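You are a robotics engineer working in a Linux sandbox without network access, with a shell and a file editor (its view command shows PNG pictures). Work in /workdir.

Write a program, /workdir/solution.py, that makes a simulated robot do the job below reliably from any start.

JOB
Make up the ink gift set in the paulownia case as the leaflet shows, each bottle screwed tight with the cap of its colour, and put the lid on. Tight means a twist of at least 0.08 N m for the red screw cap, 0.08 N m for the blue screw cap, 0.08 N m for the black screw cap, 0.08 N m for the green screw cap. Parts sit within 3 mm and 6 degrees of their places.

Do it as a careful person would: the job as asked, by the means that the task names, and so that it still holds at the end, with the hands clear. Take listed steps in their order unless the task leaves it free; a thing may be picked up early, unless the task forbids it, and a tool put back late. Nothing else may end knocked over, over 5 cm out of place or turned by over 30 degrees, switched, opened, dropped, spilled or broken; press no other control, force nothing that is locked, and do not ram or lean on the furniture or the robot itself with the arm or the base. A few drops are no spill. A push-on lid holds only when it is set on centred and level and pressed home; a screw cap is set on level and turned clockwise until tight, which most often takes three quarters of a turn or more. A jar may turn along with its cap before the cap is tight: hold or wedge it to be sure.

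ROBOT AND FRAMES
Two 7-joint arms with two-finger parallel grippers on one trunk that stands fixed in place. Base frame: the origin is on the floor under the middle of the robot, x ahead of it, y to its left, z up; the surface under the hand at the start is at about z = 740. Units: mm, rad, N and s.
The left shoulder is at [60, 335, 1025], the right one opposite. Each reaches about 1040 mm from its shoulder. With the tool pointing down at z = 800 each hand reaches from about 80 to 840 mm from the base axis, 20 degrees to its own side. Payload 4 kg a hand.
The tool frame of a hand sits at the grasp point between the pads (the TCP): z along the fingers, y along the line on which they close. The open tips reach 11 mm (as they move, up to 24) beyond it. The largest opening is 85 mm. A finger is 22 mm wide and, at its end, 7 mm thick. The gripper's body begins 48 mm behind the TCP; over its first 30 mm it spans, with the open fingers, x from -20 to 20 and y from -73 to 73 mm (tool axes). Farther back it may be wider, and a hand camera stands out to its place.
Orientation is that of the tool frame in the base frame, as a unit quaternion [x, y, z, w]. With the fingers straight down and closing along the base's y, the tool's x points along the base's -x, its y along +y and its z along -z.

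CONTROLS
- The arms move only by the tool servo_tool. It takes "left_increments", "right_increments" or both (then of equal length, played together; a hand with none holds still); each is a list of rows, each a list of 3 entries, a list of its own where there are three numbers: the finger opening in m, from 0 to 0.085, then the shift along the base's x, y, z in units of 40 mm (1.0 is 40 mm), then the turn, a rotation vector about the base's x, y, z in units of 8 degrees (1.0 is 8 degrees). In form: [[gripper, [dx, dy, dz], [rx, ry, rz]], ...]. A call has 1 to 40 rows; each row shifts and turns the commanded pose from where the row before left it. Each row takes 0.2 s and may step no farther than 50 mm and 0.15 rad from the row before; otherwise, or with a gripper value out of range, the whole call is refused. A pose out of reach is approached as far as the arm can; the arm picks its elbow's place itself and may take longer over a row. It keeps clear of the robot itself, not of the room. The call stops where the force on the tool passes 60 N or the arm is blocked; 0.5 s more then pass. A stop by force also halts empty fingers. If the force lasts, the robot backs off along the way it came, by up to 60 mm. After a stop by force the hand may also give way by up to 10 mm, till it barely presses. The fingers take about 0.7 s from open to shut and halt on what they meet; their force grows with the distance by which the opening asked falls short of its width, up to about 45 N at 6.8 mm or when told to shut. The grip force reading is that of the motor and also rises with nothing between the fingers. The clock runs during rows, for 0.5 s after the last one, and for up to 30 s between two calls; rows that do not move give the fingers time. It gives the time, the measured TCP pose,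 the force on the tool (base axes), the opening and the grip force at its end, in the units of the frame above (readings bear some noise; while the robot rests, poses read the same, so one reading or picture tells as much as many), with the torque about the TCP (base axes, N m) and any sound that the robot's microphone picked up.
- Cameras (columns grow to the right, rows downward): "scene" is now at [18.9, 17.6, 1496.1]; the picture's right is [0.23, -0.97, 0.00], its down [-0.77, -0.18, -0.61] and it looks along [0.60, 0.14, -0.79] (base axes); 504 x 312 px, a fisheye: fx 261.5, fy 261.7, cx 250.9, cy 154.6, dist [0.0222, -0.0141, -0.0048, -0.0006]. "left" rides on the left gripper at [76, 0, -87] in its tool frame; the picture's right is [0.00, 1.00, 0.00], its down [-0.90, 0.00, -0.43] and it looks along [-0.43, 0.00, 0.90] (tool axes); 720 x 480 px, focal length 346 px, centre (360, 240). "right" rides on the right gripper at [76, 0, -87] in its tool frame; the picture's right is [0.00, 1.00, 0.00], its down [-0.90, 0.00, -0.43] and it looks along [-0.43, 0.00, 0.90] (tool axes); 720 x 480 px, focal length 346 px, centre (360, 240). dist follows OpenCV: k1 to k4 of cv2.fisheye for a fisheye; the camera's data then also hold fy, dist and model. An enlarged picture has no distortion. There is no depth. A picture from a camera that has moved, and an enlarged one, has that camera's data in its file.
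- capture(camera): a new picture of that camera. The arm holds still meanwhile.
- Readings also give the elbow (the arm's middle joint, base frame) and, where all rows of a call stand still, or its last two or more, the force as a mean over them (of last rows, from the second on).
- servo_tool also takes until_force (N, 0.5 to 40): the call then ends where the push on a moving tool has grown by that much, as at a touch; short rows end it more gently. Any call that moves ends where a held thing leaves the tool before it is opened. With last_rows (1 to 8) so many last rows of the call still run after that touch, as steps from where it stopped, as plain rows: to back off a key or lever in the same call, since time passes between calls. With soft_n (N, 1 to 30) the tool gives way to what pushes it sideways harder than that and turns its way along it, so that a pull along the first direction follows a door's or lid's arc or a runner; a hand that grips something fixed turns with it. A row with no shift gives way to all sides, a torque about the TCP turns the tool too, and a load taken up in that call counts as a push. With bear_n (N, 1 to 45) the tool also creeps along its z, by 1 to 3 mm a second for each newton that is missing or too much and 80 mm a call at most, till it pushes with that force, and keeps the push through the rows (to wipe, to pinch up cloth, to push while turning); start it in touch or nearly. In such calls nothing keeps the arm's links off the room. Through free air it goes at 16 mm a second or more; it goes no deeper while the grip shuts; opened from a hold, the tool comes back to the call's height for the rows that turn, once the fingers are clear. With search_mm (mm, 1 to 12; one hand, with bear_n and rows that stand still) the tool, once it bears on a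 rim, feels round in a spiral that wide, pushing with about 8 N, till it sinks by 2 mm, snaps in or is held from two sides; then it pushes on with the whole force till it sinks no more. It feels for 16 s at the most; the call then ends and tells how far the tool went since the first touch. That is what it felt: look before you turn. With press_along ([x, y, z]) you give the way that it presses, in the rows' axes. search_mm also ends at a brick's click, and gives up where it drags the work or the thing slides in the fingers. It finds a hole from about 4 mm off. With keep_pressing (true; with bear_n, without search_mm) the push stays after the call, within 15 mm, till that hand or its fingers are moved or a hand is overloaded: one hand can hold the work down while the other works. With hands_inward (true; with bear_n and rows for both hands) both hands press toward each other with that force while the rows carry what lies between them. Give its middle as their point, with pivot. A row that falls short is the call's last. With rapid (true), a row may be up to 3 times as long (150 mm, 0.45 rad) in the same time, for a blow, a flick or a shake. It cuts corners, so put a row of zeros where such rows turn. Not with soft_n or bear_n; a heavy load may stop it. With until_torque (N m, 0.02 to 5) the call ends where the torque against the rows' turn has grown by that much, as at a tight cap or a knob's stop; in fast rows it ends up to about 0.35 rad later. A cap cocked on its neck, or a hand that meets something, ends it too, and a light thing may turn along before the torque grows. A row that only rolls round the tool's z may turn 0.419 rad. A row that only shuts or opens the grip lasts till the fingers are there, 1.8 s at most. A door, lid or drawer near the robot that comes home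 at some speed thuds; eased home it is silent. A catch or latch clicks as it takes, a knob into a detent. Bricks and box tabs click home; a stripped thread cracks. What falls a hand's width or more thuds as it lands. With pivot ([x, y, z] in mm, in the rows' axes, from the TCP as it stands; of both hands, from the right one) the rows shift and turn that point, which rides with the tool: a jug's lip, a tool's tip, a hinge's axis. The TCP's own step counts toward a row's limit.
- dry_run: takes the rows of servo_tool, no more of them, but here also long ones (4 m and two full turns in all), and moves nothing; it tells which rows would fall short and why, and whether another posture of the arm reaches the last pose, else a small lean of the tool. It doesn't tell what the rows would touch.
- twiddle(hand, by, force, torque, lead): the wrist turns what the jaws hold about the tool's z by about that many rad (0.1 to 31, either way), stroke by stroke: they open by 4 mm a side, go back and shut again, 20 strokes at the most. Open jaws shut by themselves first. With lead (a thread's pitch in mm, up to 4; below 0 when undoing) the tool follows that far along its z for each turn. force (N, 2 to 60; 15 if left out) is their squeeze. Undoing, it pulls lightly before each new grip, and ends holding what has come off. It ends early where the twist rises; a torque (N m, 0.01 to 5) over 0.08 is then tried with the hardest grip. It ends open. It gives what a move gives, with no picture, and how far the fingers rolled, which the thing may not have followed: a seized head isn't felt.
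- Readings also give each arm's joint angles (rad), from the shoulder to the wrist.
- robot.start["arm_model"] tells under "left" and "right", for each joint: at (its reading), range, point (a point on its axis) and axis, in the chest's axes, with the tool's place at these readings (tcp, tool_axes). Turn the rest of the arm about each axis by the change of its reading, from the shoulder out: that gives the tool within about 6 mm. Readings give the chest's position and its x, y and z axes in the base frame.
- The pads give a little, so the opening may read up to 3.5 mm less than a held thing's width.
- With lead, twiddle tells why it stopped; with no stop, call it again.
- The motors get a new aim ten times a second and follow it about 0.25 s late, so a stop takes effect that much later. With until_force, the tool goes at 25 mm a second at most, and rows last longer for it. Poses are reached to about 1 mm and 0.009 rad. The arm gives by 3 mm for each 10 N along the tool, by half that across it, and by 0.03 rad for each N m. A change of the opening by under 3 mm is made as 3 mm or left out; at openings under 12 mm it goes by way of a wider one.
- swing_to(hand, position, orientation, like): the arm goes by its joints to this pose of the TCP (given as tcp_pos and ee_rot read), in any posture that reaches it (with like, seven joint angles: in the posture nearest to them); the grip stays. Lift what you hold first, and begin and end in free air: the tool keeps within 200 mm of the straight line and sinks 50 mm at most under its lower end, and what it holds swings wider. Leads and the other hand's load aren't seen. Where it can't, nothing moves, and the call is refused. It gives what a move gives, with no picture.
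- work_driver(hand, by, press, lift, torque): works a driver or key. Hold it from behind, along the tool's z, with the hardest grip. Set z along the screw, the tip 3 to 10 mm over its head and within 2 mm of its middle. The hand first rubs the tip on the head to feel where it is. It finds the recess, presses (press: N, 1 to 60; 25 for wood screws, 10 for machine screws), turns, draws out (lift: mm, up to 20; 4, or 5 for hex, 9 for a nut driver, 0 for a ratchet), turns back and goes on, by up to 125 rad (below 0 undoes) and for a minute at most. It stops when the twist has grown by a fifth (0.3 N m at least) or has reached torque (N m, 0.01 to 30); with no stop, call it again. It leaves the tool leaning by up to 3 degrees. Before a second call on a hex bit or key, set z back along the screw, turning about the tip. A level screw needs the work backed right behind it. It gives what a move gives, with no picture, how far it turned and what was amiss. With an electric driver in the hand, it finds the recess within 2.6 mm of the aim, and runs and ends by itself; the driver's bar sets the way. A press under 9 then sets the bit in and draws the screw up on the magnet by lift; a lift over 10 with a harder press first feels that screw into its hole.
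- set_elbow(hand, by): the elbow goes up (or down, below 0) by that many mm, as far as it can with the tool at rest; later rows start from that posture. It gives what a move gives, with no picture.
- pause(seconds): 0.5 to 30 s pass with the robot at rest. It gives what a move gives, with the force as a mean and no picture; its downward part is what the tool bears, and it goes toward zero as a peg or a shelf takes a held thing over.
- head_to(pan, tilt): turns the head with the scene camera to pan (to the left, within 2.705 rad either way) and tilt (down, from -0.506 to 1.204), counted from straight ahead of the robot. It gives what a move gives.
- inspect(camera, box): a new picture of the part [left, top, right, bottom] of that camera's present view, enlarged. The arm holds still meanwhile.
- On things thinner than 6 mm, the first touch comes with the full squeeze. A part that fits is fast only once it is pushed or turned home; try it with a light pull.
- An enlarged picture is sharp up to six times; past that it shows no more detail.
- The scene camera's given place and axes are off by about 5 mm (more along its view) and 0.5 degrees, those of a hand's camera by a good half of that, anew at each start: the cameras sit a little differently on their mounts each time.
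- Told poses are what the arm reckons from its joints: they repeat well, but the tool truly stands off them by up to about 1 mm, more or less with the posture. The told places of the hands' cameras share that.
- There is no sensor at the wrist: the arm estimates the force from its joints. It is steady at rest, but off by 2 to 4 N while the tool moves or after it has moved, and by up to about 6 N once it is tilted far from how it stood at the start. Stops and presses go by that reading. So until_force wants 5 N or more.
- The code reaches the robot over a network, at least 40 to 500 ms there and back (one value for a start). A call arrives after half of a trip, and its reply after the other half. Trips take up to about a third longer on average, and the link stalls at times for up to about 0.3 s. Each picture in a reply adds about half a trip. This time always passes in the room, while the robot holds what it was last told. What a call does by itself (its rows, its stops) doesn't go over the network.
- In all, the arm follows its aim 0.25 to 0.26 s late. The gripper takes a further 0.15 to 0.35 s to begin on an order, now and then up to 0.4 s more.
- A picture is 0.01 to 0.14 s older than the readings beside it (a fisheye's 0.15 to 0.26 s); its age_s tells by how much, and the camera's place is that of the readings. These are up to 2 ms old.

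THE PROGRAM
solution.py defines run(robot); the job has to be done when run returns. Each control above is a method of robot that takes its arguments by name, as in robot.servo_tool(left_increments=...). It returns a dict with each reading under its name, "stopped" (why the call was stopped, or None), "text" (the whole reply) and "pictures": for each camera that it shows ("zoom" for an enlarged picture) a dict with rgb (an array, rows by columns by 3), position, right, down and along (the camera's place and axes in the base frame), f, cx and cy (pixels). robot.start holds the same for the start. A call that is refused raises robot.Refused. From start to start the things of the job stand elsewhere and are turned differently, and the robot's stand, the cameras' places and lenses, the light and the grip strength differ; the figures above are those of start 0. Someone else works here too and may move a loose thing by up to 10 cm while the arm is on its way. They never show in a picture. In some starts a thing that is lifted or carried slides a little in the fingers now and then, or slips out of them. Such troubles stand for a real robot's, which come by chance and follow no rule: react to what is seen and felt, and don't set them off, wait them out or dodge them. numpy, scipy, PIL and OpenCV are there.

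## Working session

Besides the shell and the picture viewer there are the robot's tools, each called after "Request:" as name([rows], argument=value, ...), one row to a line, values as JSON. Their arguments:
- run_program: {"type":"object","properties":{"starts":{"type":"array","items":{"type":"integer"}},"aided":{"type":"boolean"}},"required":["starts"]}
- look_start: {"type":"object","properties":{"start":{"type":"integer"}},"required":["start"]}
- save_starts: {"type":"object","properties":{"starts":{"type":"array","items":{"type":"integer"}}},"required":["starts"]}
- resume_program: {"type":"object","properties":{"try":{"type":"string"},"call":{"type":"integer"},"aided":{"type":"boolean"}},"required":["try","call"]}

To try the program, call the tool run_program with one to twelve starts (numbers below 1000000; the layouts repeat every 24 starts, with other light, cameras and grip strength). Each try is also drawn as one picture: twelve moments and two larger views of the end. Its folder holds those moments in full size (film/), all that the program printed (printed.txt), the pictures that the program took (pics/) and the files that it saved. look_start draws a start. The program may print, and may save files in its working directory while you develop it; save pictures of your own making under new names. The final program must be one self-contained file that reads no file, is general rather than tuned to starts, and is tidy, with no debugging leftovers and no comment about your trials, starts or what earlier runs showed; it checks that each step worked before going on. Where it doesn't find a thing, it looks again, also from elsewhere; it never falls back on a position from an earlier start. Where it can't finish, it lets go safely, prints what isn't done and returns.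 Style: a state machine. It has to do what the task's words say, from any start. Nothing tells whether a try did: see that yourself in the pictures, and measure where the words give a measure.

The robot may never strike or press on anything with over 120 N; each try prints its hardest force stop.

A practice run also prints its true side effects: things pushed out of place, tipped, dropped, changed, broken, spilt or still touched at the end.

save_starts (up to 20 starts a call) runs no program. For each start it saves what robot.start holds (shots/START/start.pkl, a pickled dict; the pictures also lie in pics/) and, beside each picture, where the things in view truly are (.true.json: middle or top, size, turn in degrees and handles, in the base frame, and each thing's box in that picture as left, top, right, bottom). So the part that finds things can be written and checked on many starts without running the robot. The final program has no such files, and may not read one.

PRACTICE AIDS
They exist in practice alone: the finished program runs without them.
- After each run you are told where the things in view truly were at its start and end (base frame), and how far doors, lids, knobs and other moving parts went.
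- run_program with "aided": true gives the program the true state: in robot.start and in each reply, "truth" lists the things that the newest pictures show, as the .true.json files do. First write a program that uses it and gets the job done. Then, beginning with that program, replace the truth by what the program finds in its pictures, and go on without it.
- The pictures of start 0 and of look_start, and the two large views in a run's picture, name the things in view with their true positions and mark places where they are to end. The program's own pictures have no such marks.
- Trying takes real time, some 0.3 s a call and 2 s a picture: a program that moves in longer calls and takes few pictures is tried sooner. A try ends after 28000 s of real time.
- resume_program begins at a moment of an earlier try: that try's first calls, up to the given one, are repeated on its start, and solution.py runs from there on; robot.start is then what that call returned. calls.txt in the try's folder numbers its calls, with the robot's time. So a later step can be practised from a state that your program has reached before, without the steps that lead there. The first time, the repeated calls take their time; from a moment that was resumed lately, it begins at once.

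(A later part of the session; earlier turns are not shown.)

```bash
cd /workdir; ls; ls src dev; wc -l src/*.py; cat src/40_scene.py
```

```text
__pycache__
dev
final_025.py
final_031.py
pics
runs
shots
solution.py
src
src_017
src_019
src_022
src_023
src_024
src_025
src_031
start0
view
dev:
_resume.py
base_explore.py
before_lid.py
build.sh
debug.py
ed.py
exposes.pkl
exrec.py
feet.pkl
final.py
fitcase.py
fitgen.py
fix1.npy
flow.py
hard.txt
hard2.txt
layout.py
lg.sh
lib.py
mont.py
montage0.py
pens.py
pens.txt
reach.py
resume.sh
stats.py
sum.sh
t2.py
t3.py
t_anchor.py
t_bed.py
t_cal.py
t_creep.py
t_dims.py
t_ends.py
t_exam.py
t_fk.py
t_foot.py
t_foot0.py
t_foot2.py
t_gain.py
t_glint.py
t_label.py
t_leaf.py
t_lid.py
t_nudge.py
t_over.py
t_pen.py
t_pen2.py
t_pen3.py
t_pen4.py
t_pen5.py
t_plan.py
t_plan24.py
t_refine.py
t_search.py
t_seat.py
t_short.py
t_show.py
t_slide.py
t_spark.py
t_survey.py
t_tones.py
topview.py
v0.py
x_cfg.py
x_drop.py
x_elbow.py
x_screw.py
x_screw2.py
x_stop.py
x_swing.py
x_until_cup.py

src:
00_head.py
10_geometry.py
20_things.py
30_seeing.py
35_colours.py
37_marks.py
40_scene.py
50_hand.py
60_plan.py
70_job.py
    10 src/00_head.py
   204 src/10_geometry.py
   194 src/20_things.py
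   201 src/30_seeing.py
   276 src/35_colours.py
    62 src/37_marks.py
   170 src/40_scene.py
   258 src/50_hand.py
   206 src/60_plan.py
   654 src/70_job.py
  2235 total
# ---------------------------------------------------------------- the scene

def level_slack(shift, degrees):
    """The slack of a thing that stands on its foot."""
    return slack((shift, shift, 0.8), (0.1, 0.1, degrees))


class Scene:
    """What is known of the things on the table."""

    def __init__(self):
        self.case = Thing("case", CASE, PALE)
        self.rack = Thing("divider rack", RACK, ("beech", *WALNUT))
        self.rest = Thing("pen rest", REST, WALNUT)
        self.leaflet = Thing("leaflet", LEAFLET, PALE)
        self.parts = parts_in_order()
        self.things = [self.case, self.rack, self.rest, self.leaflet, *self.parts]
        self.of_kind(PEN)[0].stand = self.rest

    def known(self, *left_out):
        return [thing for thing in self.things if thing.pose is not None and thing not in left_out]

    def others(self, *left_out):
        """The things that may be in the way. Packed short dividers count as part of the case."""
        return [thing for thing in self.known(*left_out) if not (thing.packed and thing.kind is SHORT_DIVIDER)]

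    def solids(self, *left_out):
        return [(thing.shape, thing.pose) for thing in self.others(*left_out)]

    def of_kind(self, *kinds):
        return [thing for kind in kinds for thing in self.things if thing.kind is kind]

    def move_case(self, pose):
        """Notes where the case now stands, with all that is packed in it."""
        self.case.pose = upright(*pose[:2, 3], TABLE, yaw_of(pose))
        for part in self.packed():
            part.pose = self.case.pose @ part.place

    def packed(self):
        return [part for part in self.parts if part.packed]

    def pack(self, part):
        part.packed = True
        self.case.kind = Kind(case_shape(sum(short.packed for short in self.of_kind(SHORT_DIVIDER))))
        self.case.colours = tuple({*self.case.colours, *part.colours})
        self.move_case(self.case.pose)

    def alike(self, thing):
        """The other things that have any of this one's colours, as solids."""
        return [(other.shape, other.pose) for other in self.known(thing) if {*other.colours} & {*thing.colours}]

    def candidates(self, thing, maps):
        """Places where the colours and the outline suggest the thing, as (view, merit, pose)."""
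        return [(table_map.view, merit, pose) for table_map in maps for merit, pose
                in table_map.search(thing.shape.hull(), thing.colours, thing.kind.yaws(), self.alike(thing))[:3]]

    def locate(self, thing, maps):
        """Looks for a thing that stands on the table. Notes where, and tells whether it is there."""
        play = level_slack(9, 3 * thing.kind.sides)
        finds = []
        for view, merit, rough in self.candidates(thing, maps):
            for yaw in np.arange(0, 90, 22.5 if thing.kind is BOTTLE else 90) * DEG:
                pose, share = fit(thing.shape, rough @ upright(0, 0, 0, yaw), [view], play,
                                  others=self.solids(thing))
                finds.append((merit * share ** 3, merit, share, pose))
        trace("locate", thing, sorted(finds, key=lambda find: -find[0]))
        finds = [find for find in finds if find[1] * find[2] > 0.12 and find[2] > 0.48]
        if finds:
            thing.pose = max(finds, key=lambda find: find[0])[3]
        return bool(finds)

    def locate_case(self, maps):
        """Looks for the case after it was moved, with all that is packed in it."""
        former = self.case.pose
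        for part in self.packed():
            part.pose = None
        found = self.locate(self.case, maps)
        self.move_case(min((self.case.pose, self.case.pose @ HALF_TURN),
                           key=lambda pose: abs(yaw_of(inverse(former) @ pose))))
        return found

    def spot(self, thing, maps):
        """Looks anywhere for a patch that could be the thing, however it lies."""
        finds = Silhouette(thing, maps, self.known(thing)).best_poses(self.case.position, 650)
        trace("note", "spot", *[float(merit) for merit, _ in finds], *[pose for _, pose in finds[:1]])
        if finds:
            thing.pose = finds[0][1]
        return bool(finds)

    def examine(self, thing, maps):
        """Finds how a thing lies, near where it is expected, from views of it from several sides."""
        shape, others, views = thing.shape, self.solids(thing), [table_map.view for table_map in maps]
        silhouette, finds = Silhouette(thing, maps, self.known(thing)), []
        play = slack(4, np.minimum(4 / silhouette.levers / DEG, 12))
        rough = silhouette.best_poses(thing.position, 220)
        for _, pose in rough[:1]:
            rough += silhouette.best_poses(carry(pose, shape.middle()), 40)
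        for merit, pose in rough:
            if thing.kind is PEN:
                pose, share = tell_nib(views, pose), merit
            else:
                for _ in range(2):
                    pose, share = fit(shape, pose, views, play, pose @ frame(shape.middle()), others)
            weight = weight_of(shape, pose, share, views, others)
            trace("examine", thing, views, pose, share, weight, others, merit)
            finds.append((merit + weight / 80, share, pose))
        _, share, pose = max(finds, key=lambda find: find[0], default=(0, 0, None))
        if share > 0.45:
            thing.pose = pose @ UPSIDE_DOWN if thing.kind in DIVIDERS and pose[2, 2] < 0 else pose
        return share > 0.45

    def refine(self, thing, view, play, guess=None):
        """Measures a thing anew near where it is expected. Tells whether it is there."""
        guess = thing.pose if guess is None else guess
        if thing.kind is PEN:
            (pose, share), least = glint_fit(view, guess, play * (0, 1, 0, 0, 0, 1)), 0.04
        else:
            pose, share = fit(thing.shape, guess, [view], play, frame(carry(guess, thing.shape.middle())),
                              self.solids(thing))
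            least = 0.6 if tilt_of(guess) < FALLEN else 0.45
        trace("refine", thing, view, guess, pose, share, self.solids(thing))
        if share > least:
            thing.pose = pose
        return share > least

    def survey(self, maps):
        """Finds what stands on the table, the large things first. Gives those that it found."""
        found = [thing for thing in self.of_kind(LID, RACK, BED, REST)
                 if not thing.packed and self.locate(thing, maps)]
        if self.rack in found:
            found += self.fill_rack([table_map.view for table_map in maps])
        if self.leaflet.pose is None:
            self.find_leaflet(maps)
        return found + [thing for thing in self.of_kind(BOTTLE, CUP, CAP)
                        if not thing.packed and self.locate(thing, maps)]

    def find_leaflet(self, maps):
        """It stands behind the case; elsewhere the floor along the table's edges looks like its foot."""
        foot = dataclasses.replace(self.leaflet, kind=LEAFLET_FOOT)
        finds = [find for find in self.candidates(foot, maps)
                 if norm(find[2][:3, 3] - self.case.position - (350, 0, 0)) < 400]
        if finds:
            pose = max(finds, key=lambda find: find[1])[2]
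            self.leaflet.pose = pose if pose[0, 1] > 0 else pose @ HALF_TURN

    def orient(self, thing, views):
        """Settles which way round a nearly symmetric thing stands."""
        others, fits = self.solids(thing), []
        for turn in (np.eye(4), HALF_TURN):
            pose, share = fit(thing.shape, thing.pose @ turn, views, level_slack(1.5, 1), others=others)
            fits.append((pose, weight_of(thing.shape, pose, share, views, others)))
        trace("orient", thing, fits)
        thing.pose = max(fits, key=lambda result: result[1])[0]

    def fill_rack(self, views):
        """Notes the dividers that stand in the slots of the rack, and gives them."""
        slots = [frame((0, 30, 8)), *(upright(x, -14, 8, 90 * DEG) for x in (-90, -30, 30, 90))]
        waiting = [(part, slot) for part, slot in zip(self.of_kind(*DIVIDERS), slots) if not part.packed]

        def share(part, pose):
            return fit(part.shape, pose, views, level_slack(3, 1), others=[(RACK.shape, self.rack.pose)])[1]

        self.rack.pose = max((self.rack.pose, self.rack.pose @ HALF_TURN),
                             key=lambda rack: sum(share(part, rack @ slot) for part, slot in waiting))
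        for part, slot in waiting:
            part.pose = self.rack.pose @ slot
        trace("note", "slots", *[float(share(part, part.pose)) for part, _ in waiting])
        return [part for part, _ in waiting]
```

```bash
cd /workdir; cat dev/t_bed.py; cat dev/lib.py; cat dev/ed.py; cat dev/build.sh; cat dev/final.py
```

```text
exec(open('/workdir/dev/lib.py').read())
run='031_start65'
fs=sorted((f for f in glob.glob(f'runs/{run}/pics/*_right.png') if '/000_' not in f),key=lambda f:int(os.path.basename(f).split('_')[0]))
err,pose,share=calibrate([view_of(f,85) for f in fs[:4]],upright(550,0,740,-90*DEG)); print(six(err),xyw(pose),share)
v=view_of(f'runs/{run}/pics/294_right.png',85,err)
def trace(tag,*a):
    if tag=='locate': print([(round(f[1],2),round(f[2],2),xyw(f[3])) for f in a[1]])
    if tag=='orient': print([(xyw(p),w) for p,w in a[1]])
s=Scene(); s.case.pose=pose; b=s.of_kind(BED)[0]
print([(m,xyw(p)) for _,m,p in s.candidates(b,[TableMap(v)])])
s.locate(b,[TableMap(v)]); s.orient(b,[v])
# offline helpers: loads the sources and stored pictures
import glob,json,os,time,sys
for _f in sorted(glob.glob('/workdir/src/*.py')): exec(compile(open(_f).read(),_f,'exec'))
np.set_printoptions(precision=2,suppress=True,linewidth=170)
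def load(f):
    p=json.load(open(f[:-4]+'.json')); p['rgb']=np.ascontiguousarray(cv2.imread(f)[:,:,::-1]); return p
_M=np.eye(4); _a=np.radians(25.5); _M[:3,:3]=np.c_[[0,1,0],[-np.cos(_a),0,-np.sin(_a)],[-np.sin(_a),0,np.cos(_a)]]; _M[:3,3]=[76.3,0,-86.4]
def view_of(f,opening=12,err=np.eye(4)):
    v=View(load(f),err,[]); v.file=f
    if v.told[2,3]<1400: v.tool=v.told@inverse(_M); v.hiders=[(gripper_shape(opening),v.tool)]
    return v
def canvas(v,k=2,gamma=0.75):
    return cv2.resize((255*(np.clip(v.image[:,:,::-1],0,255)/255.)**gamma).astype(np.uint8),None,fx=k,fy=k,interpolation=cv2.INTER_CUBIC)
def dots(im,px,k,col,r=1):
    for u in px: cv2.circle(im,tuple(int(round(((x+.5)*k-.5)*16)) for x in np.clip(u,-1e4,1e4)),int(16*r),col,-1,cv2.LINE_AA,4)
def overlay(v,shape,pose,k=2,im=None,others=()):
    im=canvas(v,k) if im is None else im
    m=Match(v,shape,pose,2,others); px=v.project(carry(pose,m.points)); ok=m.found.copy(); ok[m.found]=np.abs(m.errors(pose))<1
    dots(im,px[ok],k,(0,255,0)); dots(im,px[~ok],k,(0,0,255)); return im
def six(p): return np.r_[p[:3,3],rotvec_of(p)/DEG]
def xyw(p): return np.r_[p[:3,3],yaw_of(p)/DEG]
def truth(k):
    T={}
    for c in ('scene','left','right'):
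        for t in json.load(open(f'/workdir/shots/{k}/pics/000_{c}.true.json'))['things']:
            n=t['name']
            if n=='short divider': n+=str(t['centre'])
            T[n]=upright(*t['centre'][:2],t['foot_top_z'][0],t['yaw']*DEG)
    if 'long divider' in T: T['rack']=T['long divider']@frame((0,-30,-8))
    if 'gift glass pen' in T: T['rest']=T['gift glass pen']@frame((-9,0,0)); T['rest'][2,3]=740
    return T
import pickle
def trace(*a): pass
def _shape(b,c):
    s=Shape(); s.boxes,s.cylinders=b,c; return s
def _solids(o): return [(_shape(b,c),p) for b,c,p in o]
def records(run,tags=None,name=''):
    out=[]; f=open(f'/workdir/runs/{run}/fits.pkl','rb'); last=None
    while True:
        try: r=pickle.load(f)
        except EOFError: break
        if tags and r['tag'] not in tags or name not in r['name']: continue
        key=(r['tag'],r['name'],r['views'][0][0])
        if key==last: out[-1]['poses'].append(r['pose']); continue
        last=key; r['run']=run; r['poses']=[r['pose']]; r['others']=_solids(r['others']); out.append(r)
    return out
@functools.lru_cache(None)
def picfiles(run):
    calls=[int(l.split()[0]) for l in open(f'/workdir/runs/{run}/calls.txt') if 'capture' in l or 'inspect' in l]
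    fs=sorted((f for f in glob.glob(f'/workdir/runs/{run}/pics/*.png') if '/000_' not in f),key=lambda f:int(os.path.basename(f).split('_')[0]))
    assert len(fs)==len(calls),(len(fs),len(calls)); return dict(zip(calls,fs))
def rviews(r):
    vs=[]
    for call,pose,h in r['views']:
        f=picfiles(r['run'])[call]
        v=View(load(f),np.eye(4),_solids(h)); v.pose=pose; v.file=f; vs.append(v)
        for i,(s,p) in enumerate(v.hiders):
            if len(s.boxes)>8: o=2*min(abs(s.boxes[0][:,1])); v.hiders[i]=((hand_shape if s.cylinders else gripper_shape)(o),p)
    return vs
def kind_of(name): return {t.name:t.kind for t in Scene().things}[name]
def terr(r,pose):
    h=kind_of(r['name']).shape.hull(); c=carry(pose,(h.min(0)+h.max(0))/2)
    t=min(r['truth'],key=lambda t:norm(np.array(t['centre'])-c)); return c-t['centre'],t
def crop(v,shape,pose,others=(),size=300,pad=12,draw=True):
    px=v.project(carry(pose,shape.hull())); c=(px.min(0)+px.max(0))/2; h=np.ptp(px,axis=0).max()/2+pad; k=size/2/h
    A=np.array([[k,0,size/2-k*c[0]],[0,k,size/2-k*c[1]]])
    im=cv2.warpAffine((255*(np.clip(v.image[:,:,::-1],0,255)/255.)**0.65).astype(np.uint8),A,(size,size),flags=cv2.INTER_CUBIC)
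    if draw:
        m=Match(v,shape,pose,2,others); p=v.project(carry(pose,m.points))@A[:,:2].T+A[:,2]; ok=m.found.copy(); ok[m.found]=np.abs(m.errors(pose))<1
        for u,o in zip(p,ok): cv2.circle(im,tuple(int(x*16) for x in u),20,(0,255,0) if o else (255,0,255),-1,cv2.LINE_AA,4)
    return im
def sheet(ims,cols,name='a'):
    ims=list(ims)+[np.zeros_like(ims[0])]*(-len(ims)%cols)
    cv2.imwrite(f'/workdir/view/{name}.jpg',np.vstack([np.hstack(ims[i:i+cols]) for i in range(0,len(ims),cols)]))
def pmap(f,xs):
    import multiprocessing as mp
    with mp.get_context('fork').Pool(os.cpu_count()) as p: return p.map(f,xs,1)
def sub(f,a,b):
    s=open(f).read(); assert a in s,(f,a); open(f,'w').write(s.replace(a,b))
def cut(f,a,b,new):
    s=open(f).read(); i=s.index(a); j=s.index(b,i) if b else len(s); open(f,'w').write(s[:i]+new+s[j:])
G,T,V,C,M,S,H,P,J,D='src/10_geometry.py','src/20_things.py','src/30_seeing.py','src/35_colours.py','src/37_marks.py','src/40_scene.py','src/50_hand.py','src/60_plan.py','src/70_job.py','dev/debug.py'
#!/bin/bash
# build.sh [extra files]: development build with trace hook
cd /workdir; cat src/*.py dev/debug.py "$@" > solution.py; python3 -m py_compile solution.py
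# builds the clean solution.py
import ast,glob
src=''.join(open(f).read() for f in sorted(glob.glob('/workdir/src/*.py')))
drop=set()
for n in ast.walk(ast.parse(src)):
    if isinstance(n,ast.Expr) and isinstance(n.value,ast.Call) and getattr(n.value.func,'id','')=='trace':
        drop|=set(range(n.lineno,n.end_lineno+1))
out='\n'.join(l for i,l in enumerate(src.split('\n'),1) if i not in drop).rstrip('\n')+'\n'
compile(out,'solution.py','exec'); assert 'trace' not in out
open('/workdir/solution.py','w').write(out)
L=out.split('\n'); print(len(L),'lines;','long:',[(i,len(l)) for i,l in enumerate(L,1) if len(l)>119])
```

```bash
cd /workdir; cp final_031.py solution.py; sed -n 1,420p src/70_job.py
```

```text
# ---------------------------------------------------------------- the job

State = enum.Enum("State", "SURVEY CALIBRATE CHOOSE FIND "
                           "GRASP STAGE PRESENT ALIGN INSERT RELEASE CHECK PRESS PINCH "
                           "SCREW BRACE REGRIP UNSCREW "
                           "SEARCH SWEEP EXAMINE NUDGE HAND_OVER FIND_CASE FINISH DONE")
PATIENCE = 10    # how often a state may come up for one part
HOVER = 10.0     # gap under a part that waits over its place
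LEAD = 3.0       # of the bottles' thread, for each turn
TWIST = 0.28     # N m at which a cap counts as tight, well above both the need and the noise
SEATED = 2.5     # how high a part may stand and be taken as home
PECKS = ((0, 0), (0, 0), (1, 0), (-1, 0), (0, 1), (0, -1))
PEN_ON_REST = frame((10, 0, 13))
PEN_ON_BED = (45, 14, 12)  # how far off its place the pen can be while it lies on its bed
SLIDES = (  # by how much better it has to fit that a part has slid in the fingers, and how far
    (0.0, slack((0.8, 1, 0.7), (0.3, 0.3, 2))),
    (0.06, slack((6, 1, 6), (0.3, 5, 6))),
    (0.12, slack((10, 1, 10), (0.3, 25, 10))),
)


class Job:
    """The state machine. Each state is a method that returns the next state."""

    def __init__(self, robot):
        self.robot = robot
        self.hands = left, right = Hand(robot, "left"), Hand(robot, "right")
        left.other, right.other = right, left
        self.head = Head(robot, self.hands)
        self.scene = Scene()
        self.visits = collections.Counter()
        self.last = None    # the state before the present one
        self.hand = None    # the working hand
        self.holder = None  # the other one while it holds the case down; else it is parked
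        self.part = None    # the part whose turn it is
        self.hold = None    # its pose in the tool frame while it is held
        self.target = None  # its place in the case, as the working hand reckons it
        self.tight = 0      # in how many grips running a cap has been felt tight

    def run(self, state=State.SURVEY):
        while state is not State.DONE:
            self.visits[state] += 1
            trace("state", self, state)
            if self.visits[state] > PATIENCE:
                print(f"Giving up: {state.name} keeps failing.")
                state = State.DONE if state is State.FINISH else State.FINISH
                continue
            present = state
            try:
                state = getattr(self, state.name.lower())()
            except Slip:
                print(f"The {self.part.name} slipped out of the fingers during {state.name}.")
                trace("note", "SLIP", self.hand.pose @ self.hold)
                self.part.pose, self.hold = self.hand.pose @ self.hold, None
                state = State.EXAMINE
            except CaseMoved:
                print("The case isn't seen where it stood.")
                state = State.FIND_CASE
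            except (Blocked, ValueError, self.robot.Refused) as trouble:
                print(f"{state.name} was interrupted: {trouble!r}")
                trace("note", "INTERRUPTED", repr(trouble))
            self.last = present
        missing = [part.name for part in self.scene.parts if not part.packed]
        print("Not done: " + ", ".join(missing) if missing else "The gift set is made up.")

    # ------------------------------------------------------------ states: getting to know the scene

    def survey(self):
        """Clears the head's view and finds the case."""
        self.use(None)
        view = self.head.look(np.array([570, 0, TABLE]), 720)
        for table_map in itertools.chain([TableMap(view)], self.tour()):
            if self.scene.locate(self.scene.case, [table_map]):
                self.scene.orient(self.scene.case, [table_map.view])
                return State.CALIBRATE
        return State.FINISH

    def calibrate(self):
        """Finds how the three cameras sit, from their views of the case; then maps the table."""
        case = self.scene.case
        for hand in self.hands[::-1]:
            self.use(hand)
            views = []
            for yaw in np.arange(4) * 90 * DEG * hand.side:
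                self.travel(viewpoint(hand, case.position, yaw, 150))
                views.append(hand.look())
            error, pose, share = calibrate(views, case.pose)
            trace("note", "calibrated", error, pose, share)
            if share < 0.85:
                return State.SURVEY
            hand.camera_error, case.pose = error, pose
        self.use(None)
        view = self.head.look(case.position, 330)
        seen, share = fit(case.shape, case.pose, [view], slack((22, 22, 8), (0.5, 0.5, 1.5)))
        trace("note", "head", share)
        if share < 0.75:
            return State.SURVEY
        self.head.camera_error = inverse(view.told) @ case.pose @ inverse(seen) @ view.pose
        self.scene.survey(self.overview())
        return State.CHOOSE

    def choose(self):
        """Takes up the next part of the leaflet."""
        self.visits.clear()
        self.tight = 0
        self.part = next((part for part in self.scene.parts if not part.packed), None)
        return State.FIND if self.part else State.FINISH

    def find(self):
        """Measures the part from above with the nearer hand's camera."""
        scene, part, stand = self.scene, self.part, self.stand()
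        if stand.pose is None:
            return State.SEARCH
        hand = self.use_nearer(stand.position)
        yaw = hand.bearing(pointing_down(stand.position, 0)) + hand.side * 0.3
        if stand.kind.sides == 2:
            yaw += wrap(yaw_of(stand.pose) + np.pi / 2 - yaw, np.pi)
        self.travel(viewpoint(hand, stand.position, yaw), grip=85)
        view = hand.look()
        located = part.kind not in DIVIDERS and scene.locate(stand, [TableMap(view)])
        if not (located or scene.refine(stand, view, level_slack(8, 3))):
            return State.SEARCH
        self.tell_ends([view])
        if part.kind is PEN:
            part.pose = max((stand.pose @ turn @ PEN_ON_REST for turn in (np.eye(4), HALF_TURN)),
                            key=lambda pose: glint_fit(view, pose, slack((2, 1, 0), 0.6))[1])
        return State.GRASP

    # ------------------------------------------------------------ states: packing a part

    def grasp(self):
        grasp = plan_grasp(self.scene, self.hands, self.part)
        if grasp is None:
            return State.NUDGE if self.last is State.EXAMINE else State.EXAMINE
        trace("note", "grasp", grasp.hand.name, grasp.tool[:3, 3], heading(grasp.tool) / DEG,
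              lean_of(grasp.tool) @ grasp.tool[:3, :3] / DEG, grasp.direct)
        hand = self.use(grasp.hand)
        if not self.take(grasp):
            return (State.NUDGE, State.SEARCH, State.EXAMINE, State.SEARCH)[self.visits[State.GRASP] % 4]
        shallow = (inverse(hand.pose) @ grasp.tool)[2, 3] > max(4.5, grasp.depth / 2)
        hand.move(shifted(hand.aim, 20 * UP), pace=8)
        if self.askew():
            return State.HAND_OVER
        return State.PRESENT if grasp.direct and not shallow else State.STAGE

    def stage(self):
        """Sets the part down where it can be gripped better."""
        self.set_down()
        return State.FIND if tilt_of(self.part.pose) < FALLEN and self.part.kind.width > 10 else State.EXAMINE

    def present(self):
        """Holds the part over the case with its front to the head's camera, and measures the grip."""
        part, hand = self.part, self.hand
        self.target = self.scene.case.pose @ part.place
        if part.kind in (SHORT_DIVIDER, BOTTLE, CAP, CUP):
            turn = np.pi - heading(self.tool_at(0))
            if part.kind.sides:
                turn -= wrap(turn, 2 * np.pi / part.kind.sides)
            self.hold = self.hold @ upright(0, 0, 0, -turn)
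        if part.kind is SHORT_DIVIDER:
            self.target = shifted(self.target, (-120, 0, 20)) @ upright(0, 0, 0, -hand.side * 115 * DEG)
        tried = []
        for _ in range(part.kind.sides or 1):
            self.travel(self.tool_at(part.kind.entry + 2 * HOVER))
            view = self.sight(SLIDES)
            evidence = front_evidence(view, part.kind, hand.pose @ self.hold)
            trace("note", "front", float(evidence))
            if evidence > 0:
                return State.ALIGN
            tried.append((evidence, self.hold))
            self.hold = self.hold @ upright(0, 0, 0, 2 * np.pi / part.kind.sides)
        self.hold = max(tried, key=lambda trial: trial[0])[1]
        return State.ALIGN

    def align(self):
        """Measures once more from just over the place. What has tipped too far is gripped anew."""
        part, hand = self.part, self.hand
        goal = self.tool_at(part.kind.entry + HOVER)
        if self.askew(1.5 * DEG if part.kind is CAP else FALLEN):
            return State.STAGE
        if abs(wrap(heading(goal) - heading(hand.aim))) > 0.5:
            self.travel(goal)
        else:
            hand.move(goal, pace=12, rest=2)
        self.sight(SLIDES[:1 if part.kind is SHORT_DIVIDER else 2])
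        return State.INSERT

    def insert(self):
        kind, hand = self.part.kind, self.hand
        if self.enter():
            if kind is CAP:
                return State.SCREW
            hand.move(self.tool_at(kind.drop or -3), pace=6, until_force=15)
            trace("where", "down")
            if kind is LID or kind.drop + SEATED < self.height() < kind.entry - 15:
                self.bear(28)
                trace("where", "pushed")
                self.bear(0)
            if self.height() < kind.drop + 4:
                return State.RELEASE
        hand.move(shifted(hand.pose, (kind.entry + HOVER - self.height()) * UP), pace=4)
        if kind is CAP and self.visits[State.EXAMINE] and self.visits[State.INSERT] % 3 == 2:
            self.hold = self.hold @ frame(2 * kind.shape.middle(), (np.pi, 0, 0))  # it fell on its back
            hand.move(shifted(hand.aim, 30 * UP), pace=12)
            return State.HAND_OVER
        return State.STAGE if kind.width > 10 and self.visits[State.INSERT] % 2 == 0 else State.PRESENT

    def release(self):
        self.let_go(8)
        return State.CHECK

    def check(self):
        """Looks whether the part sits in its place."""
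        part, hand, scene = self.part, self.hand, self.scene
        self.target = scene.case.pose @ part.place
        self.travel(viewpoint(hand, self.target[:3, 3], np.pi, 150), grip=85)
        views = self.views()
        if part.kind is LID:
            on = scene.refine(part, views[0], slack(4, 2), self.target)
            return State.PRESS if on and self.last is not State.PRESS else State.EXAMINE
        self.anchor(views, [(part.shape, self.target)])
        if part.kind is PEN:
            return self.check_pen(views[0])
        others = scene.solids(part)
        _, seated_share = fit(part.shape, self.target, views, slack(1.2, 1.5), others=others)
        trace("seated", views, part, self.target, _, seated_share, others)
        pose, share = fit(part.shape, shifted(self.target, 9 * UP), views,
                          slack((1.2, 1.2, 12), (1, 4, 1.5)), others=others)
        trace("seated", views, part, self.target, pose, share, others)
        raised = pose[2, 3] - self.target[2, 3]
        if part.kind is CAP:
            part.pose = shifted(self.target, max(raised, -1) * UP)
            if self.tight < 2:
                return State.REGRIP if self.holder else State.BRACE
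        if seated_share > 0.6 and (raised < SEATED or share < seated_share + 0.07):
            return self.pack()
        return State.PRESS if self.last is not State.PRESS or self.visits[State.PRESS] % 2 else State.EXAMINE

    def check_pen(self, view):
        pose, merit = glint_fit(view, self.target, slack(PEN_ON_BED, 7))
        trace("note", "pen", inverse(self.target) @ pose, merit)
        trace("truth")
        if merit < 0.15:
            return State.EXAMINE
        self.part.pose, off = pose, inverse(self.target) @ pose
        limits = (2.2, 3, 4 * DEG) if self.visits[State.PINCH] < 4 else (3.1, 3.1, 6 * DEG)
        return self.pack() if (np.abs([*off[:2, 3], yaw_of(off)]) < limits).all() else State.PINCH

    def press(self):
        """Presses the part home with the finger tips, and feels how high it then stands."""
        part, hand = self.part, self.hand
        grip, gaps = 30 if part.kind is CUP else 0, []
        height = part.shape.hull()[:, 2].max() + finger_reach(grip)
        for spot in {LONG_DIVIDER: (0, -100, 100), BED: (-22, 100, -100)}.get(part.kind, (0,)):
            top = pointing_down(carry(self.target, (spot, 0, height)), np.pi)
            self.travel(shifted(top, 35 * UP), grip)
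            hand.move(shifted(top, -22 * UP), pace=5, until_force=35)
            gaps.append(hand.pose[2, 3] - top[2, 3])
            hand.move(shifted(top, 35 * UP), pace=12)
        trace("note", "pressed", gaps)
        if max(np.abs(gaps[-2:])) < SEATED:
            return self.pack()
        return State.UNSCREW if part.kind is CAP else State.CHECK

    def pinch(self):
        """Takes the pen up at the bed's finger gap, to lay it anew.

        Even when nearly shut, the fingers have to feel their way in between the wall and the long divider.
        """
        hand, along = self.hand, (inverse(self.target) @ self.part.pose)[0, 3]
        tool = self.target @ usual_grip(PEN, *PEN.spots, 0)[0]
        self.travel(shifted(tool, 40 * UP), grip=9)
        hand.move_exactly(shifted(tool, 22 * UP))
        for aside in (0, -1.2, 1.2, -2.4, 2.4):
            trial = shifted(tool, self.target[:3, :2] @ (np.clip(along / 5, -2, 2), aside))
            hand.move(shifted(trial, 22 * UP), shifted(trial, 5.5 * UP), pace=3, rest=2)
            trace("note", "on pen", inverse(tool) @ hand.pose, hand.force, hand.opening)
            if hand.pose[2, 3] < tool[2, 3] + 8.5:
                if not hand.close_on(PEN.width + 1.5):
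                    break
                trace("note", "on pen", inverse(tool) @ hand.pose, hand.force, hand.opening)
                self.hold = inverse(hand.pose) @ self.target @ frame((along, 0, 0))
                hand.move(shifted(hand.aim, 15 * UP), pace=5)
                return State.INSERT
            hand.move(shifted(trial, 22 * UP), pace=6, rest=1)
        hand.let_go(16)
        return State.CHECK

    def pack(self):
        self.scene.pack(self.part)
        return State.CHOOSE

    # ------------------------------------------------------------ states: the caps

    def screw(self):
        """Turns the cap as far as the wrist goes, pressing it down lightly.

        It is tight once the twist stops the hand twice running, or the pads slide down on it.
        """
        hand, signs = self.hand, 0
        self.bear(7)
        axis = (hand.aim @ self.hold)[:2, 3]
        while signs < 2 and hand.room_clockwise() > 0.3:
            depth = hand.pose[2, 3] - hand.aim[2, 3]
            if depth < 5:
                hand.move(shifted(hand.aim, np.r_[axis - (hand.aim @ self.hold)[:2, 3], depth - 7]), pace=4, rest=2)
            level = hand.pose[2, 3]
            free = hand.play(self.helix(min(0.6, hand.room_clockwise() - 0.1)), until_torque=TWIST)
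            slid = level - hand.pose[2, 3] > 1.3
            signs = 2 if slid else 0 if free else signs + 1
            trace("turn", free, level - hand.pose[2, 3], hand, signs)
        self.tight = self.tight + 1 if signs == 2 else 0
        self.bear(0)
        return State.RELEASE

    def brace(self):
        """One hand, leaning out of the other's way, holds the case down by a far corner."""
        worker = self.hands[int(self.part.place[0, 3] > 0)] if self.part.place[0, 3] else self.hand
        holder = worker.other
        corner = self.scene.case.pose @ upright(-118 * holder.side, 44, RIM, (1 - holder.side) * np.pi / 2)
        tool = corner @ DOWN @ frame(rotvec=(0, -35 * DEG, 0)) @ frame((-11, 0, -finger_reach(0)))
        self.hand, holder.grip = worker, 0.0
        holder.follow(holder.route(shifted(tool, 25 * UP), TABLE + 130))
        holder.move_exactly(shifted(tool, 5 * UP))
        holder.move(shifted(tool, -6 * UP + holder.inward(tool[:3, 3])), pace=4)
        holder.play([holder.aim] * 5, bear_n=14, press_along=[0, 0, -1], keep_pressing=True)
        trace("note", "braced", holder.pose[:3, 3] - tool[:3, 3], holder.force)
        self.holder = holder
        if abs(holder.pose[2, 3] - tool[2, 3]) > 5:
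            self.use(worker)
        return State.CHECK

    def regrip(self):
        """Winds the wrist back and takes the cap anew."""
        yaw = np.pi if self.tight else self.hand.wound_back(pointing_down(self.part.position, 0))
        return State.SCREW if self.take_cap(yaw) else State.EXAMINE

    def unscrew(self):
        """Takes off a cap that has jammed before it was down."""
        hand = self.hand
        if not self.take_cap(hand.wound_back(pointing_down(self.part.position, 0)) - 340 * DEG):
            return State.CHECK
        hand.play(self.helix(-330 * DEG))
        hand.move(shifted(hand.aim, 25 * UP), pace=5)
        self.tight = 0
        self.use(hand)
        return State.STAGE

    # ------------------------------------------------------------ states: mishaps and the end

    def search(self):
        """Looks for the part all over the table with the head: on its foot, or lying anyhow."""
        print(f"The {self.part.name} isn't seen where it was expected.")
        self.use(None)
        maps = self.overview()
        standing = self.stand() in self.scene.survey(maps)
        if not (standing and self.visits[State.SEARCH] % 2) and self.scene.spot(self.stand(), maps):
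            return State.EXAMINE
        return State.FIND if standing else State.SWEEP

    def sweep(self):
        """Looks for the part all over the table with the hands' cameras."""
        for table_map in self.tour():
            if self.scene.spot(self.stand(), [table_map]) and (state := self.examine()) is not State.SEARCH:
                return state
        return State.SEARCH if self.visits[State.SWEEP] < 2 else State.FINISH

    def examine(self):
        """Looks from several sides at where the part is thought to be, to see how it lies."""
        part, spot = self.part, self.part.position
        hand, views = self.use_nearer(spot), []
        for winding in (4.6, 2.5, 0.4):
            yaw = hand.bearing(pointing_down(spot, 0)) + hand.side * winding
            self.travel(viewpoint(hand, spot, yaw), grip=85)
            views.append(hand.look())
        trace("examine_extra", self, views)
        part.stand = None
        if not self.scene.examine(part, [TableMap(view) for view in views]):
            return State.SEARCH
        self.tell_ends(views)
        off = inverse(self.scene.case.pose @ part.place) @ part.pose
        limits = PEN_ON_BED if part.kind is PEN else (5, 5, max(part.kind.entry - 12, 9))
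        in_place = (np.abs(off[:3, 3]) < limits).all() and tilt_of(off) < 10 * DEG
        front_known = self.visits[State.ALIGN] or part.kind not in (BOTTLE, LONG_DIVIDER)
        return State.CHECK if in_place and front_known and self.last is not State.CHECK else State.GRASP

    def nudge(self):
        """Pushes a part that leaves the fingers no room out into the open."""
        hand, tool, shift = plan_nudge(self.scene, self.hands, self.part)
        if hand is None:
            return State.SEARCH
        trace("note", "nudge", hand.name, tool, shift)
        self.use(hand)
        self.travel(shifted(tool, 50 * UP), grip=0)
        hand.move_exactly(shifted(tool, 40 * UP))
        if hand.move(tool, pace=8, until_force=12):
            hand.move(shifted(tool, shift), pace=5, until_force=12)
        self.part.pose = shifted(self.part.pose, (hand.pose - tool)[:3, 3] * (1, 1, 0))
        hand.move(shifted(hand.aim, -5 * unit(shift)), pace=5)
        return State.EXAMINE

    def hand_over(self):
        """Passes a part that had fallen over to the other hand, which takes it the right way up."""
        giver = self.use(self.hand)
        offer, grasp = plan_handover(self.scene, giver, self.part, self.hold)
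        if grasp is None or not self.askew():
            return State.STAGE
        trace("note", "handover", giver.posture(offer), grasp.hand.posture(grasp.tool))
        self.travel(offer)
        self.part.pose = offer @ self.hold
        taken = self.take(grasp)
        if taken:
            giver.let_go(giver.width + FINGER_ROOM, 60)
        self.use(self.hand)
        return State.PRESENT if taken and grasp.direct else State.STAGE

    def find_case(self):
        """Takes the hand out of the head's view, and looks for the case."""
        hand = self.use(self.hand)
        self.travel(shifted(hand.aim, (380, 380 * hand.side, TABLE + 150) - hand.aim[:3, 3]))
```

```bash
cd /workdir; sed -n 420,660p src/70_job.py; cat src/37_marks.py
```

```text
        self.travel(shifted(hand.aim, (380, 380 * hand.side, TABLE + 150) - hand.aim[:3, 3]))
        self.part.pose = None if self.hold is None else hand.pose @ self.hold
        found = self.scene.locate_case([TableMap(self.head.look(self.scene.case.position, 620))])
        self.part.pose = self.scene.case.pose @ self.part.place
        if not found:
            return State.FIND_CASE
        trace("note", "case", self.scene.case.pose)
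        return State.CHECK if self.hold is None else State.PRESENT

    def finish(self):
        """Lets go of what is still held, in its place or on the table, and clears the hands."""
        if self.hold is not None:
            off = carry(inverse(self.scene.case.pose @ self.part.place), (self.hand.pose @ self.hold)[:3, 3])
            if norm(off) < self.part.kind.entry:
                self.let_go(8)
            else:
                self.set_down()
        self.use(None)
        return State.DONE

    # ------------------------------------------------------------ moving

    def use(self, hand):
        """Makes this the working hand, with the other one parked."""
        if self.holder:
            holder, self.holder = self.holder, None
            holder.move(shifted(holder.aim, 45 * UP), pace=12, rest=2)
            holder.aim = holder.pose.copy()
        for other in sorted(self.hands, key=lambda other: -other.side * other.pose[1, 3]):
            if other is not hand:
                other.park()
        self.hand = hand
        return hand

    def use_nearer(self, point):
        return self.use(min(self.hands, key=lambda hand: norm(hand.shoulder - point)))

    def travel(self, goal, grip=None, hand=None):
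        """Takes a hand, else the working one, to the goal: over the things and round the leaflet."""
        hand = hand or self.hand
        hand.grip = hand.grip if grip is None else grip
        hold = self.hold if hand is self.hand else None
        bodies = [(hand_shape(hand.grip), np.eye(4)), *([] if hold is None else [(self.part.shape, hold)])]
        below = max(pose[2, 3] - carry(pose @ offset, shape.hull())[:, 2].min()
                    for pose in hand.route(goal, TABLE)[::4] for shape, offset in bodies)
        leaflet = [thing for thing in self.scene.others() if thing.kind is LEAFLET]
        for route in bent_routes(self.scene, hand, hand.route(goal, CARRY_HEIGHT + below), self.part, hold):
            if all(clearance(shape, pose @ offset, leaflet) > 15
                   for pose in route[2:-3] for shape, offset in bodies):
                break
        hand.follow(route, ROW_SHIFT if hold is None else 30)

    def take(self, grasp):
        """Looks at the part once more from close by, and grips it. Tells whether it is held."""
        hand, stand, offered = grasp.hand, self.stand(), grasp.hand.other.loaded
        planned = stand.pose
        near = hand.pulled_in(grasp.tool @ frame((0, 0, -grasp.depth - 30)))
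        self.travel(near, grasp.width + grasp.room, hand)
        if not (self.scene.refine(stand, hand.look(), slack(4, 6) if offered else level_slack(3, 2)) or offered):
            return False
        tool = stand.pose @ inverse(planned) @ grasp.tool
        hand.move_exactly(tool @ frame((0, 0, -grasp.depth - 3)))
        if not hand.move(tool, pace=8, rest=2, until_force=12):
            hand.move(hand.pose @ frame((0, 0, -0.5)), pace=4, rest=1)
        if not ((inverse(hand.pose) @ tool)[2, 3] < min(5.5, grasp.depth - 2) and hand.close_on(grasp.width)):
            trace("note", "NOT TAKEN", hand.opening, hand.force, inverse(hand.pose) @ tool)
            hand.let_go(grasp.width + grasp.room, grasp.depth + 10)
            return False
        off = inverse(hand.pose) @ tool
        trace("note", "closed", hand.opening, hand.force, off)
        self.hand, self.hold = hand, frame(off[:3, 3] * (1, 0, 1), rotvec_of(off) * (0, 1, 0)) @ grasp.hold
        return True

    def take_cap(self, yaw):
        tool, hold = usual_grip(CAP, 0, yaw - yaw_of(self.part.pose))
        return self.take(Grasp(self.hand, self.part.pose @ tool, hold, CAP.width, CAP.depth()))

    def let_go(self, room):
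        hand = self.hand
        self.part.pose, self.hold = hand.pose @ self.hold, None
        hand.let_go(hand.width + room)

    def set_down(self):
        """Sets the held part on a free spot, as nearly upright as the hand may lean for it."""
        pose = pointing_down((0, 0, 0), heading(self.hand.aim)) @ self.hold
        righting = min(tilt_of(pose), 30 * DEG) if tilt_of(pose) < 60 * DEG else 0
        spot = free_spot(self.scene, self.part, frame(rotvec=unit(np.cross(pose[:3, 2], UP)) * righting) @ pose)
        tool = spot @ inverse(self.hold)
        self.travel(shifted(tool, 40 * UP))
        self.hand.move(shifted(tool, -6 * UP), pace=4, until_force=7)
        trace("note", "staged", self.hand.pose @ self.hold, self.hand.force)
        self.let_go(FINGER_ROOM)

    def bear(self, depth):
        """Aims that far below where the tool is held up; the arm's give makes 1.2 N of each mm."""
        hand = self.hand
        deeper = depth - (hand.pose[2, 3] - hand.aim[2, 3])
        hand.move(shifted(hand.aim, deeper * (hand.inward(hand.aim[:3, 3]) / 15 - UP)), pace=4, rest=2)

    def helix(self, turn):
        """Poses that turn the held cap clockwise by that angle, following the thread."""
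        aim = self.hand.aim
        return [shifted(turned(aim, -angle * UP, (aim @ self.hold)[:3, 3]), -angle / (2 * np.pi) * LEAD * UP)
                for angle in np.linspace(0, turn, int(abs(turn) / 0.07) + 2)[1:]]

    def tool_at(self, height):
        """The tool pose that holds the part so high over its place."""
        return shifted(self.target, height * UP) @ inverse(self.hold)

    def askew(self, limit=FALLEN):
        return tilt_of(DOWN @ self.hold) > limit

    def height(self):
        """How far the highest corner of the held part is above where it belongs."""
        hull = self.part.shape.hull()
        return (carry(inverse(self.target) @ self.hand.pose @ self.hold, hull) - hull)[:, 2].max()

    def enter(self):
        """Tries the place, and then spots around it, until the part goes in."""
        hand, above = self.hand, self.part.kind.entry + 3
        hand.move_exactly(self.tool_at(above), 5)
        for miss in PECKS:
            hand.move(shifted(self.tool_at(above), (*miss, 0)), pace=4)
            if self.dip(np.r_[miss, 0]):
                return True
            if self.askew():
                break
            hand.make_up_error()
        return False

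    def dip(self, miss):
        """Lowers the part bit by bit until it is well in, with one wiggle where it is held up."""
        hand, kind = self.hand, self.part.kind
        enough, wiggled = max(kind.entry - 6, kind.drop + 2.5), False
        for _ in range(8):
            goal = max(min(self.height(), kind.entry) - 3.5, kind.drop)
            hand.move(shifted(self.tool_at(goal), miss), pace=2, rest=2)
            if kind in (LONG_DIVIDER, BED, LID):
                self.sight(SLIDES[:2])
            trace("where", "dip")
            if self.height() > max(goal + 1.5, enough):
                if wiggled:
                    break
                self.wiggle(shifted(hand.aim, (hand.pose[2, 3] - hand.aim[2, 3] - 1.5) * UP), 1.1)
                wiggled = True
                trace("where", "wiggled")
            if self.height() <= enough:
                return True
        return False

    def wiggle(self, tool, radius):
        """Rubs the part round in small circles, turning it a little to and fro."""
        poses = []
        twist = radius / max(norm(self.part.shape.hull()[:, :2]).max(), 40)
        for angle in np.arange(16) * np.pi / 4:
            pose = shifted(tool, radius * np.array([np.cos(angle), np.sin(angle), 0]))
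            poses.append(turned(pose, UP * twist * np.sin(1.5 * angle), pose[:3, 3]))
        self.hand.play(poses + [tool] * 3)

    # ------------------------------------------------------------ measuring

    def stand(self):
        """What is looked for to find the part: the glass pen is found by its rest."""
        return self.part.stand or self.part

    def overview(self):
        return [TableMap(self.head.look(np.array([570, y, TABLE]), 720)) for y in (350, -350, 0)]

    def tour(self):
        """Yields maps from each hand's camera, taken all over its side of the table."""
        for hand, (x, y) in itertools.product(self.hands, ((400, 400), (400, 100), (660, 100), (660, 400))):
            self.use(hand)
            self.travel(viewpoint(hand, np.array([x, y * hand.side, TABLE]), np.pi, 230), grip=85)
            yield TableMap(hand.look())

    def tell_ends(self, views):
        """Settles which way round the bed, the lid or a fallen divider lies."""
        part = self.part
        flat = part.kind in DIVIDERS and abs(part.pose[2, 1]) > 0.97
        if flat and sum(chamfer_evidence(view, part.shape, part.pose) for view in views) < -0.25:
            part.pose = part.pose @ UPSIDE_DOWN
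        if part.kind is BED:
            self.scene.orient(part, views)
        if part.kind is LID and sum(brand_evidence(view, part.pose) for view in views) < 0:
            part.pose = part.pose @ HALF_TURN

    def views(self):
        """Pictures of the case from the working hand and from the head."""
        return self.hand.look(), self.head.look(self.scene.case.position + 30 * UP, 335)

    def anchor(self, views, held):
        """Measures the case, in the end by the first view alone, and sets the other views by it."""
        case, pivot = self.scene.case, self.hand.pose
        others = [*self.scene.solids(case, self.part), *held]
        rough, share = fit(case.shape, case.pose, views, slack((7, 7, 1.5), (0.2, 0.2, 4)), pivot, others)
        trace("note", "rough", float(share))
        if share < 0.55:
            raise CaseMoved
        here, share = fit(case.shape, rough, views[:1], slack(1.5, (0.2, 0.2, 0.5)), pivot, others)
        trace("anchor", views[0], case, here, share, others, pivot)
        for view in views[1:]:
            register(view, case.shape, here, others)
        ends = borne_out([Match(views[-1], CASE_ENDS, here, 2, others)], here)
        trace("note", "ends", float(ends))
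        if ends < 0.6:
            raise CaseMoved
        self.target = here @ self.part.place
        self.scene.move_case(here)

    def sight(self, slides):
        """Measures the case and how the part sits in the fingers. Gives the head's view."""
        part, hand = self.part, self.hand
        pose, pads = hand.pose @ self.hold, hand.pose @ frame((0, 0, 15))
        views = self.views()
        if part.kind is not LID:
            self.anchor(views, [(part.shape, pose)])
        others = self.scene.solids(part)
        if part.kind is not PEN:
            fits = []
            for rank, (doubt, play) in enumerate(slides):
                tipping = 0.05 if part.kind is CAP and rank < 2 else 1
                spinning = 1 if part.kind is BOTTLE else 0.1
                seen, share = fit(part.shape, pose, views, play * (1, 1, 1, 1, tipping, spinning), pads, others)
                trace("inhand", views, part, pose, seen, share, others, pads)
                fits.append((seen, share - doubt))
            pose = max(fits, key=lambda result: result[1])[0]
            self.hold = inverse(hand.pose) @ pose
        if part.kind is LID and self.height() > LID.entry - 2:
            register(views[1], part.shape, pose, others)
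            self.anchor(views[1:], [(part.shape, pose)])
        return views[1]


def run(robot):
    Job(robot).run()
# ---------------------------------------------------------------- telling front from back

def groove_evidence(view, pose):
    """Above zero where the long divider's front shows its grooves."""
    edginess = []
    for aside in (0, 12):
        lines = Shape()
        for groove in GROOVES:
            lines.posts(both(2.8, groove + aside), [-2.5], (2, 28), 8)
        _, pixels, normals = view.outline(lines, pose, ())
        edginess.append(view.edginess(pixels, normals).sum() / max(len(pixels), 1))
    return edginess[0] - edginess[1] - 0.1


def label_evidence(view, pose):
    """Above zero where the bottle's front shows its label."""
    points = carry(pose, grid(spread(13, 1), [-21.6], np.arange(10, 25)))
    colours = likeness(view, view.project(points)[None])
    return sum(colours[name] for name in PALE).mean() - 0.1


def brand_evidence(view, pose):
    """Above zero where the lid's brand mark is on its right, so that it reads from the front."""
    busy = []
    for middle in (85, -85):
        points = carry(pose, np.concatenate(np.meshgrid(middle + spread(32, 1), spread(36, 1), [38]), -1))
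        light = tones(view.sample(view.project(points)))[..., 2]
        strokes = cv2.morphologyEx(light, cv2.MORPH_BLACKHAT, np.ones((1, 7)))
        busy.append(strokes.ravel()[view.shows(points.reshape(-1, 3))].sum())
    return (busy[0] - busy[1]) / (sum(busy) + 1e-6)


def chamfer_evidence(view, shape, pose):
    """Above zero where a divider that lies flat shows its cut corners, against the table, at its foot."""
    half, face = shape.hull()[:, 0].max(), np.copysign(2.5, pose[2, 1])
    along, across = np.meshgrid(*[np.arange(-1, 6, 0.5)] * 2)
    evidence = 0.0
    for end in (-1, 1):
        corners = carry(pose, [np.dstack([end * (half - along), 0 * along + face, z]) for z in (across, 30 - across)])
        brown = tones(view.sample(view.project(np.vstack(corners)))).reshape(corners.shape) @ (1, -1, 0)
        if view.shows(corners.reshape(-1, 3)).all() and (brown[:, -1, -1] - brown[:, 0, 0]).min() > 0.4:
            square = np.minimum(brown[:, :6, 10:].mean(2, keepdims=True), brown[:, 10:, :6].mean(1, keepdims=True))
            evidence += (square - brown[:, :6, :6]).mean((1, 2)) @ (1, -1)
    return evidence


def tell_nib(views, pose):
    """The pose of the pen with that axis, with its nib at the end where the glints show it."""
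    middle, along = carry(pose, PEN_AXIS * UP), pose[:3, 0]
    poses = [frame(middle) @ axes_from(np.cross(UP, way * along), UP) @ frame(-PEN_AXIS * UP) for way in (1, -1)]
    fits = max(([glint_fit(view, pose, slack((8, 2, 0), 1)) for view in views] for pose in poses),
               key=lambda fits: sum(merit for _, merit in fits))
    pose = max(fits, key=lambda result: result[1])[0]
    return pose @ frame((np.median([(inverse(pose) @ other)[0, 3] for other, _ in fits]), 0, 0))


def front_evidence(view, kind, pose):
    """Above zero where the thing's front faces the camera, or where it has no front."""
    test = {LONG_DIVIDER: groove_evidence, BOTTLE: label_evidence}.get(kind)
    return test(view, pose) if test else 1.0
```

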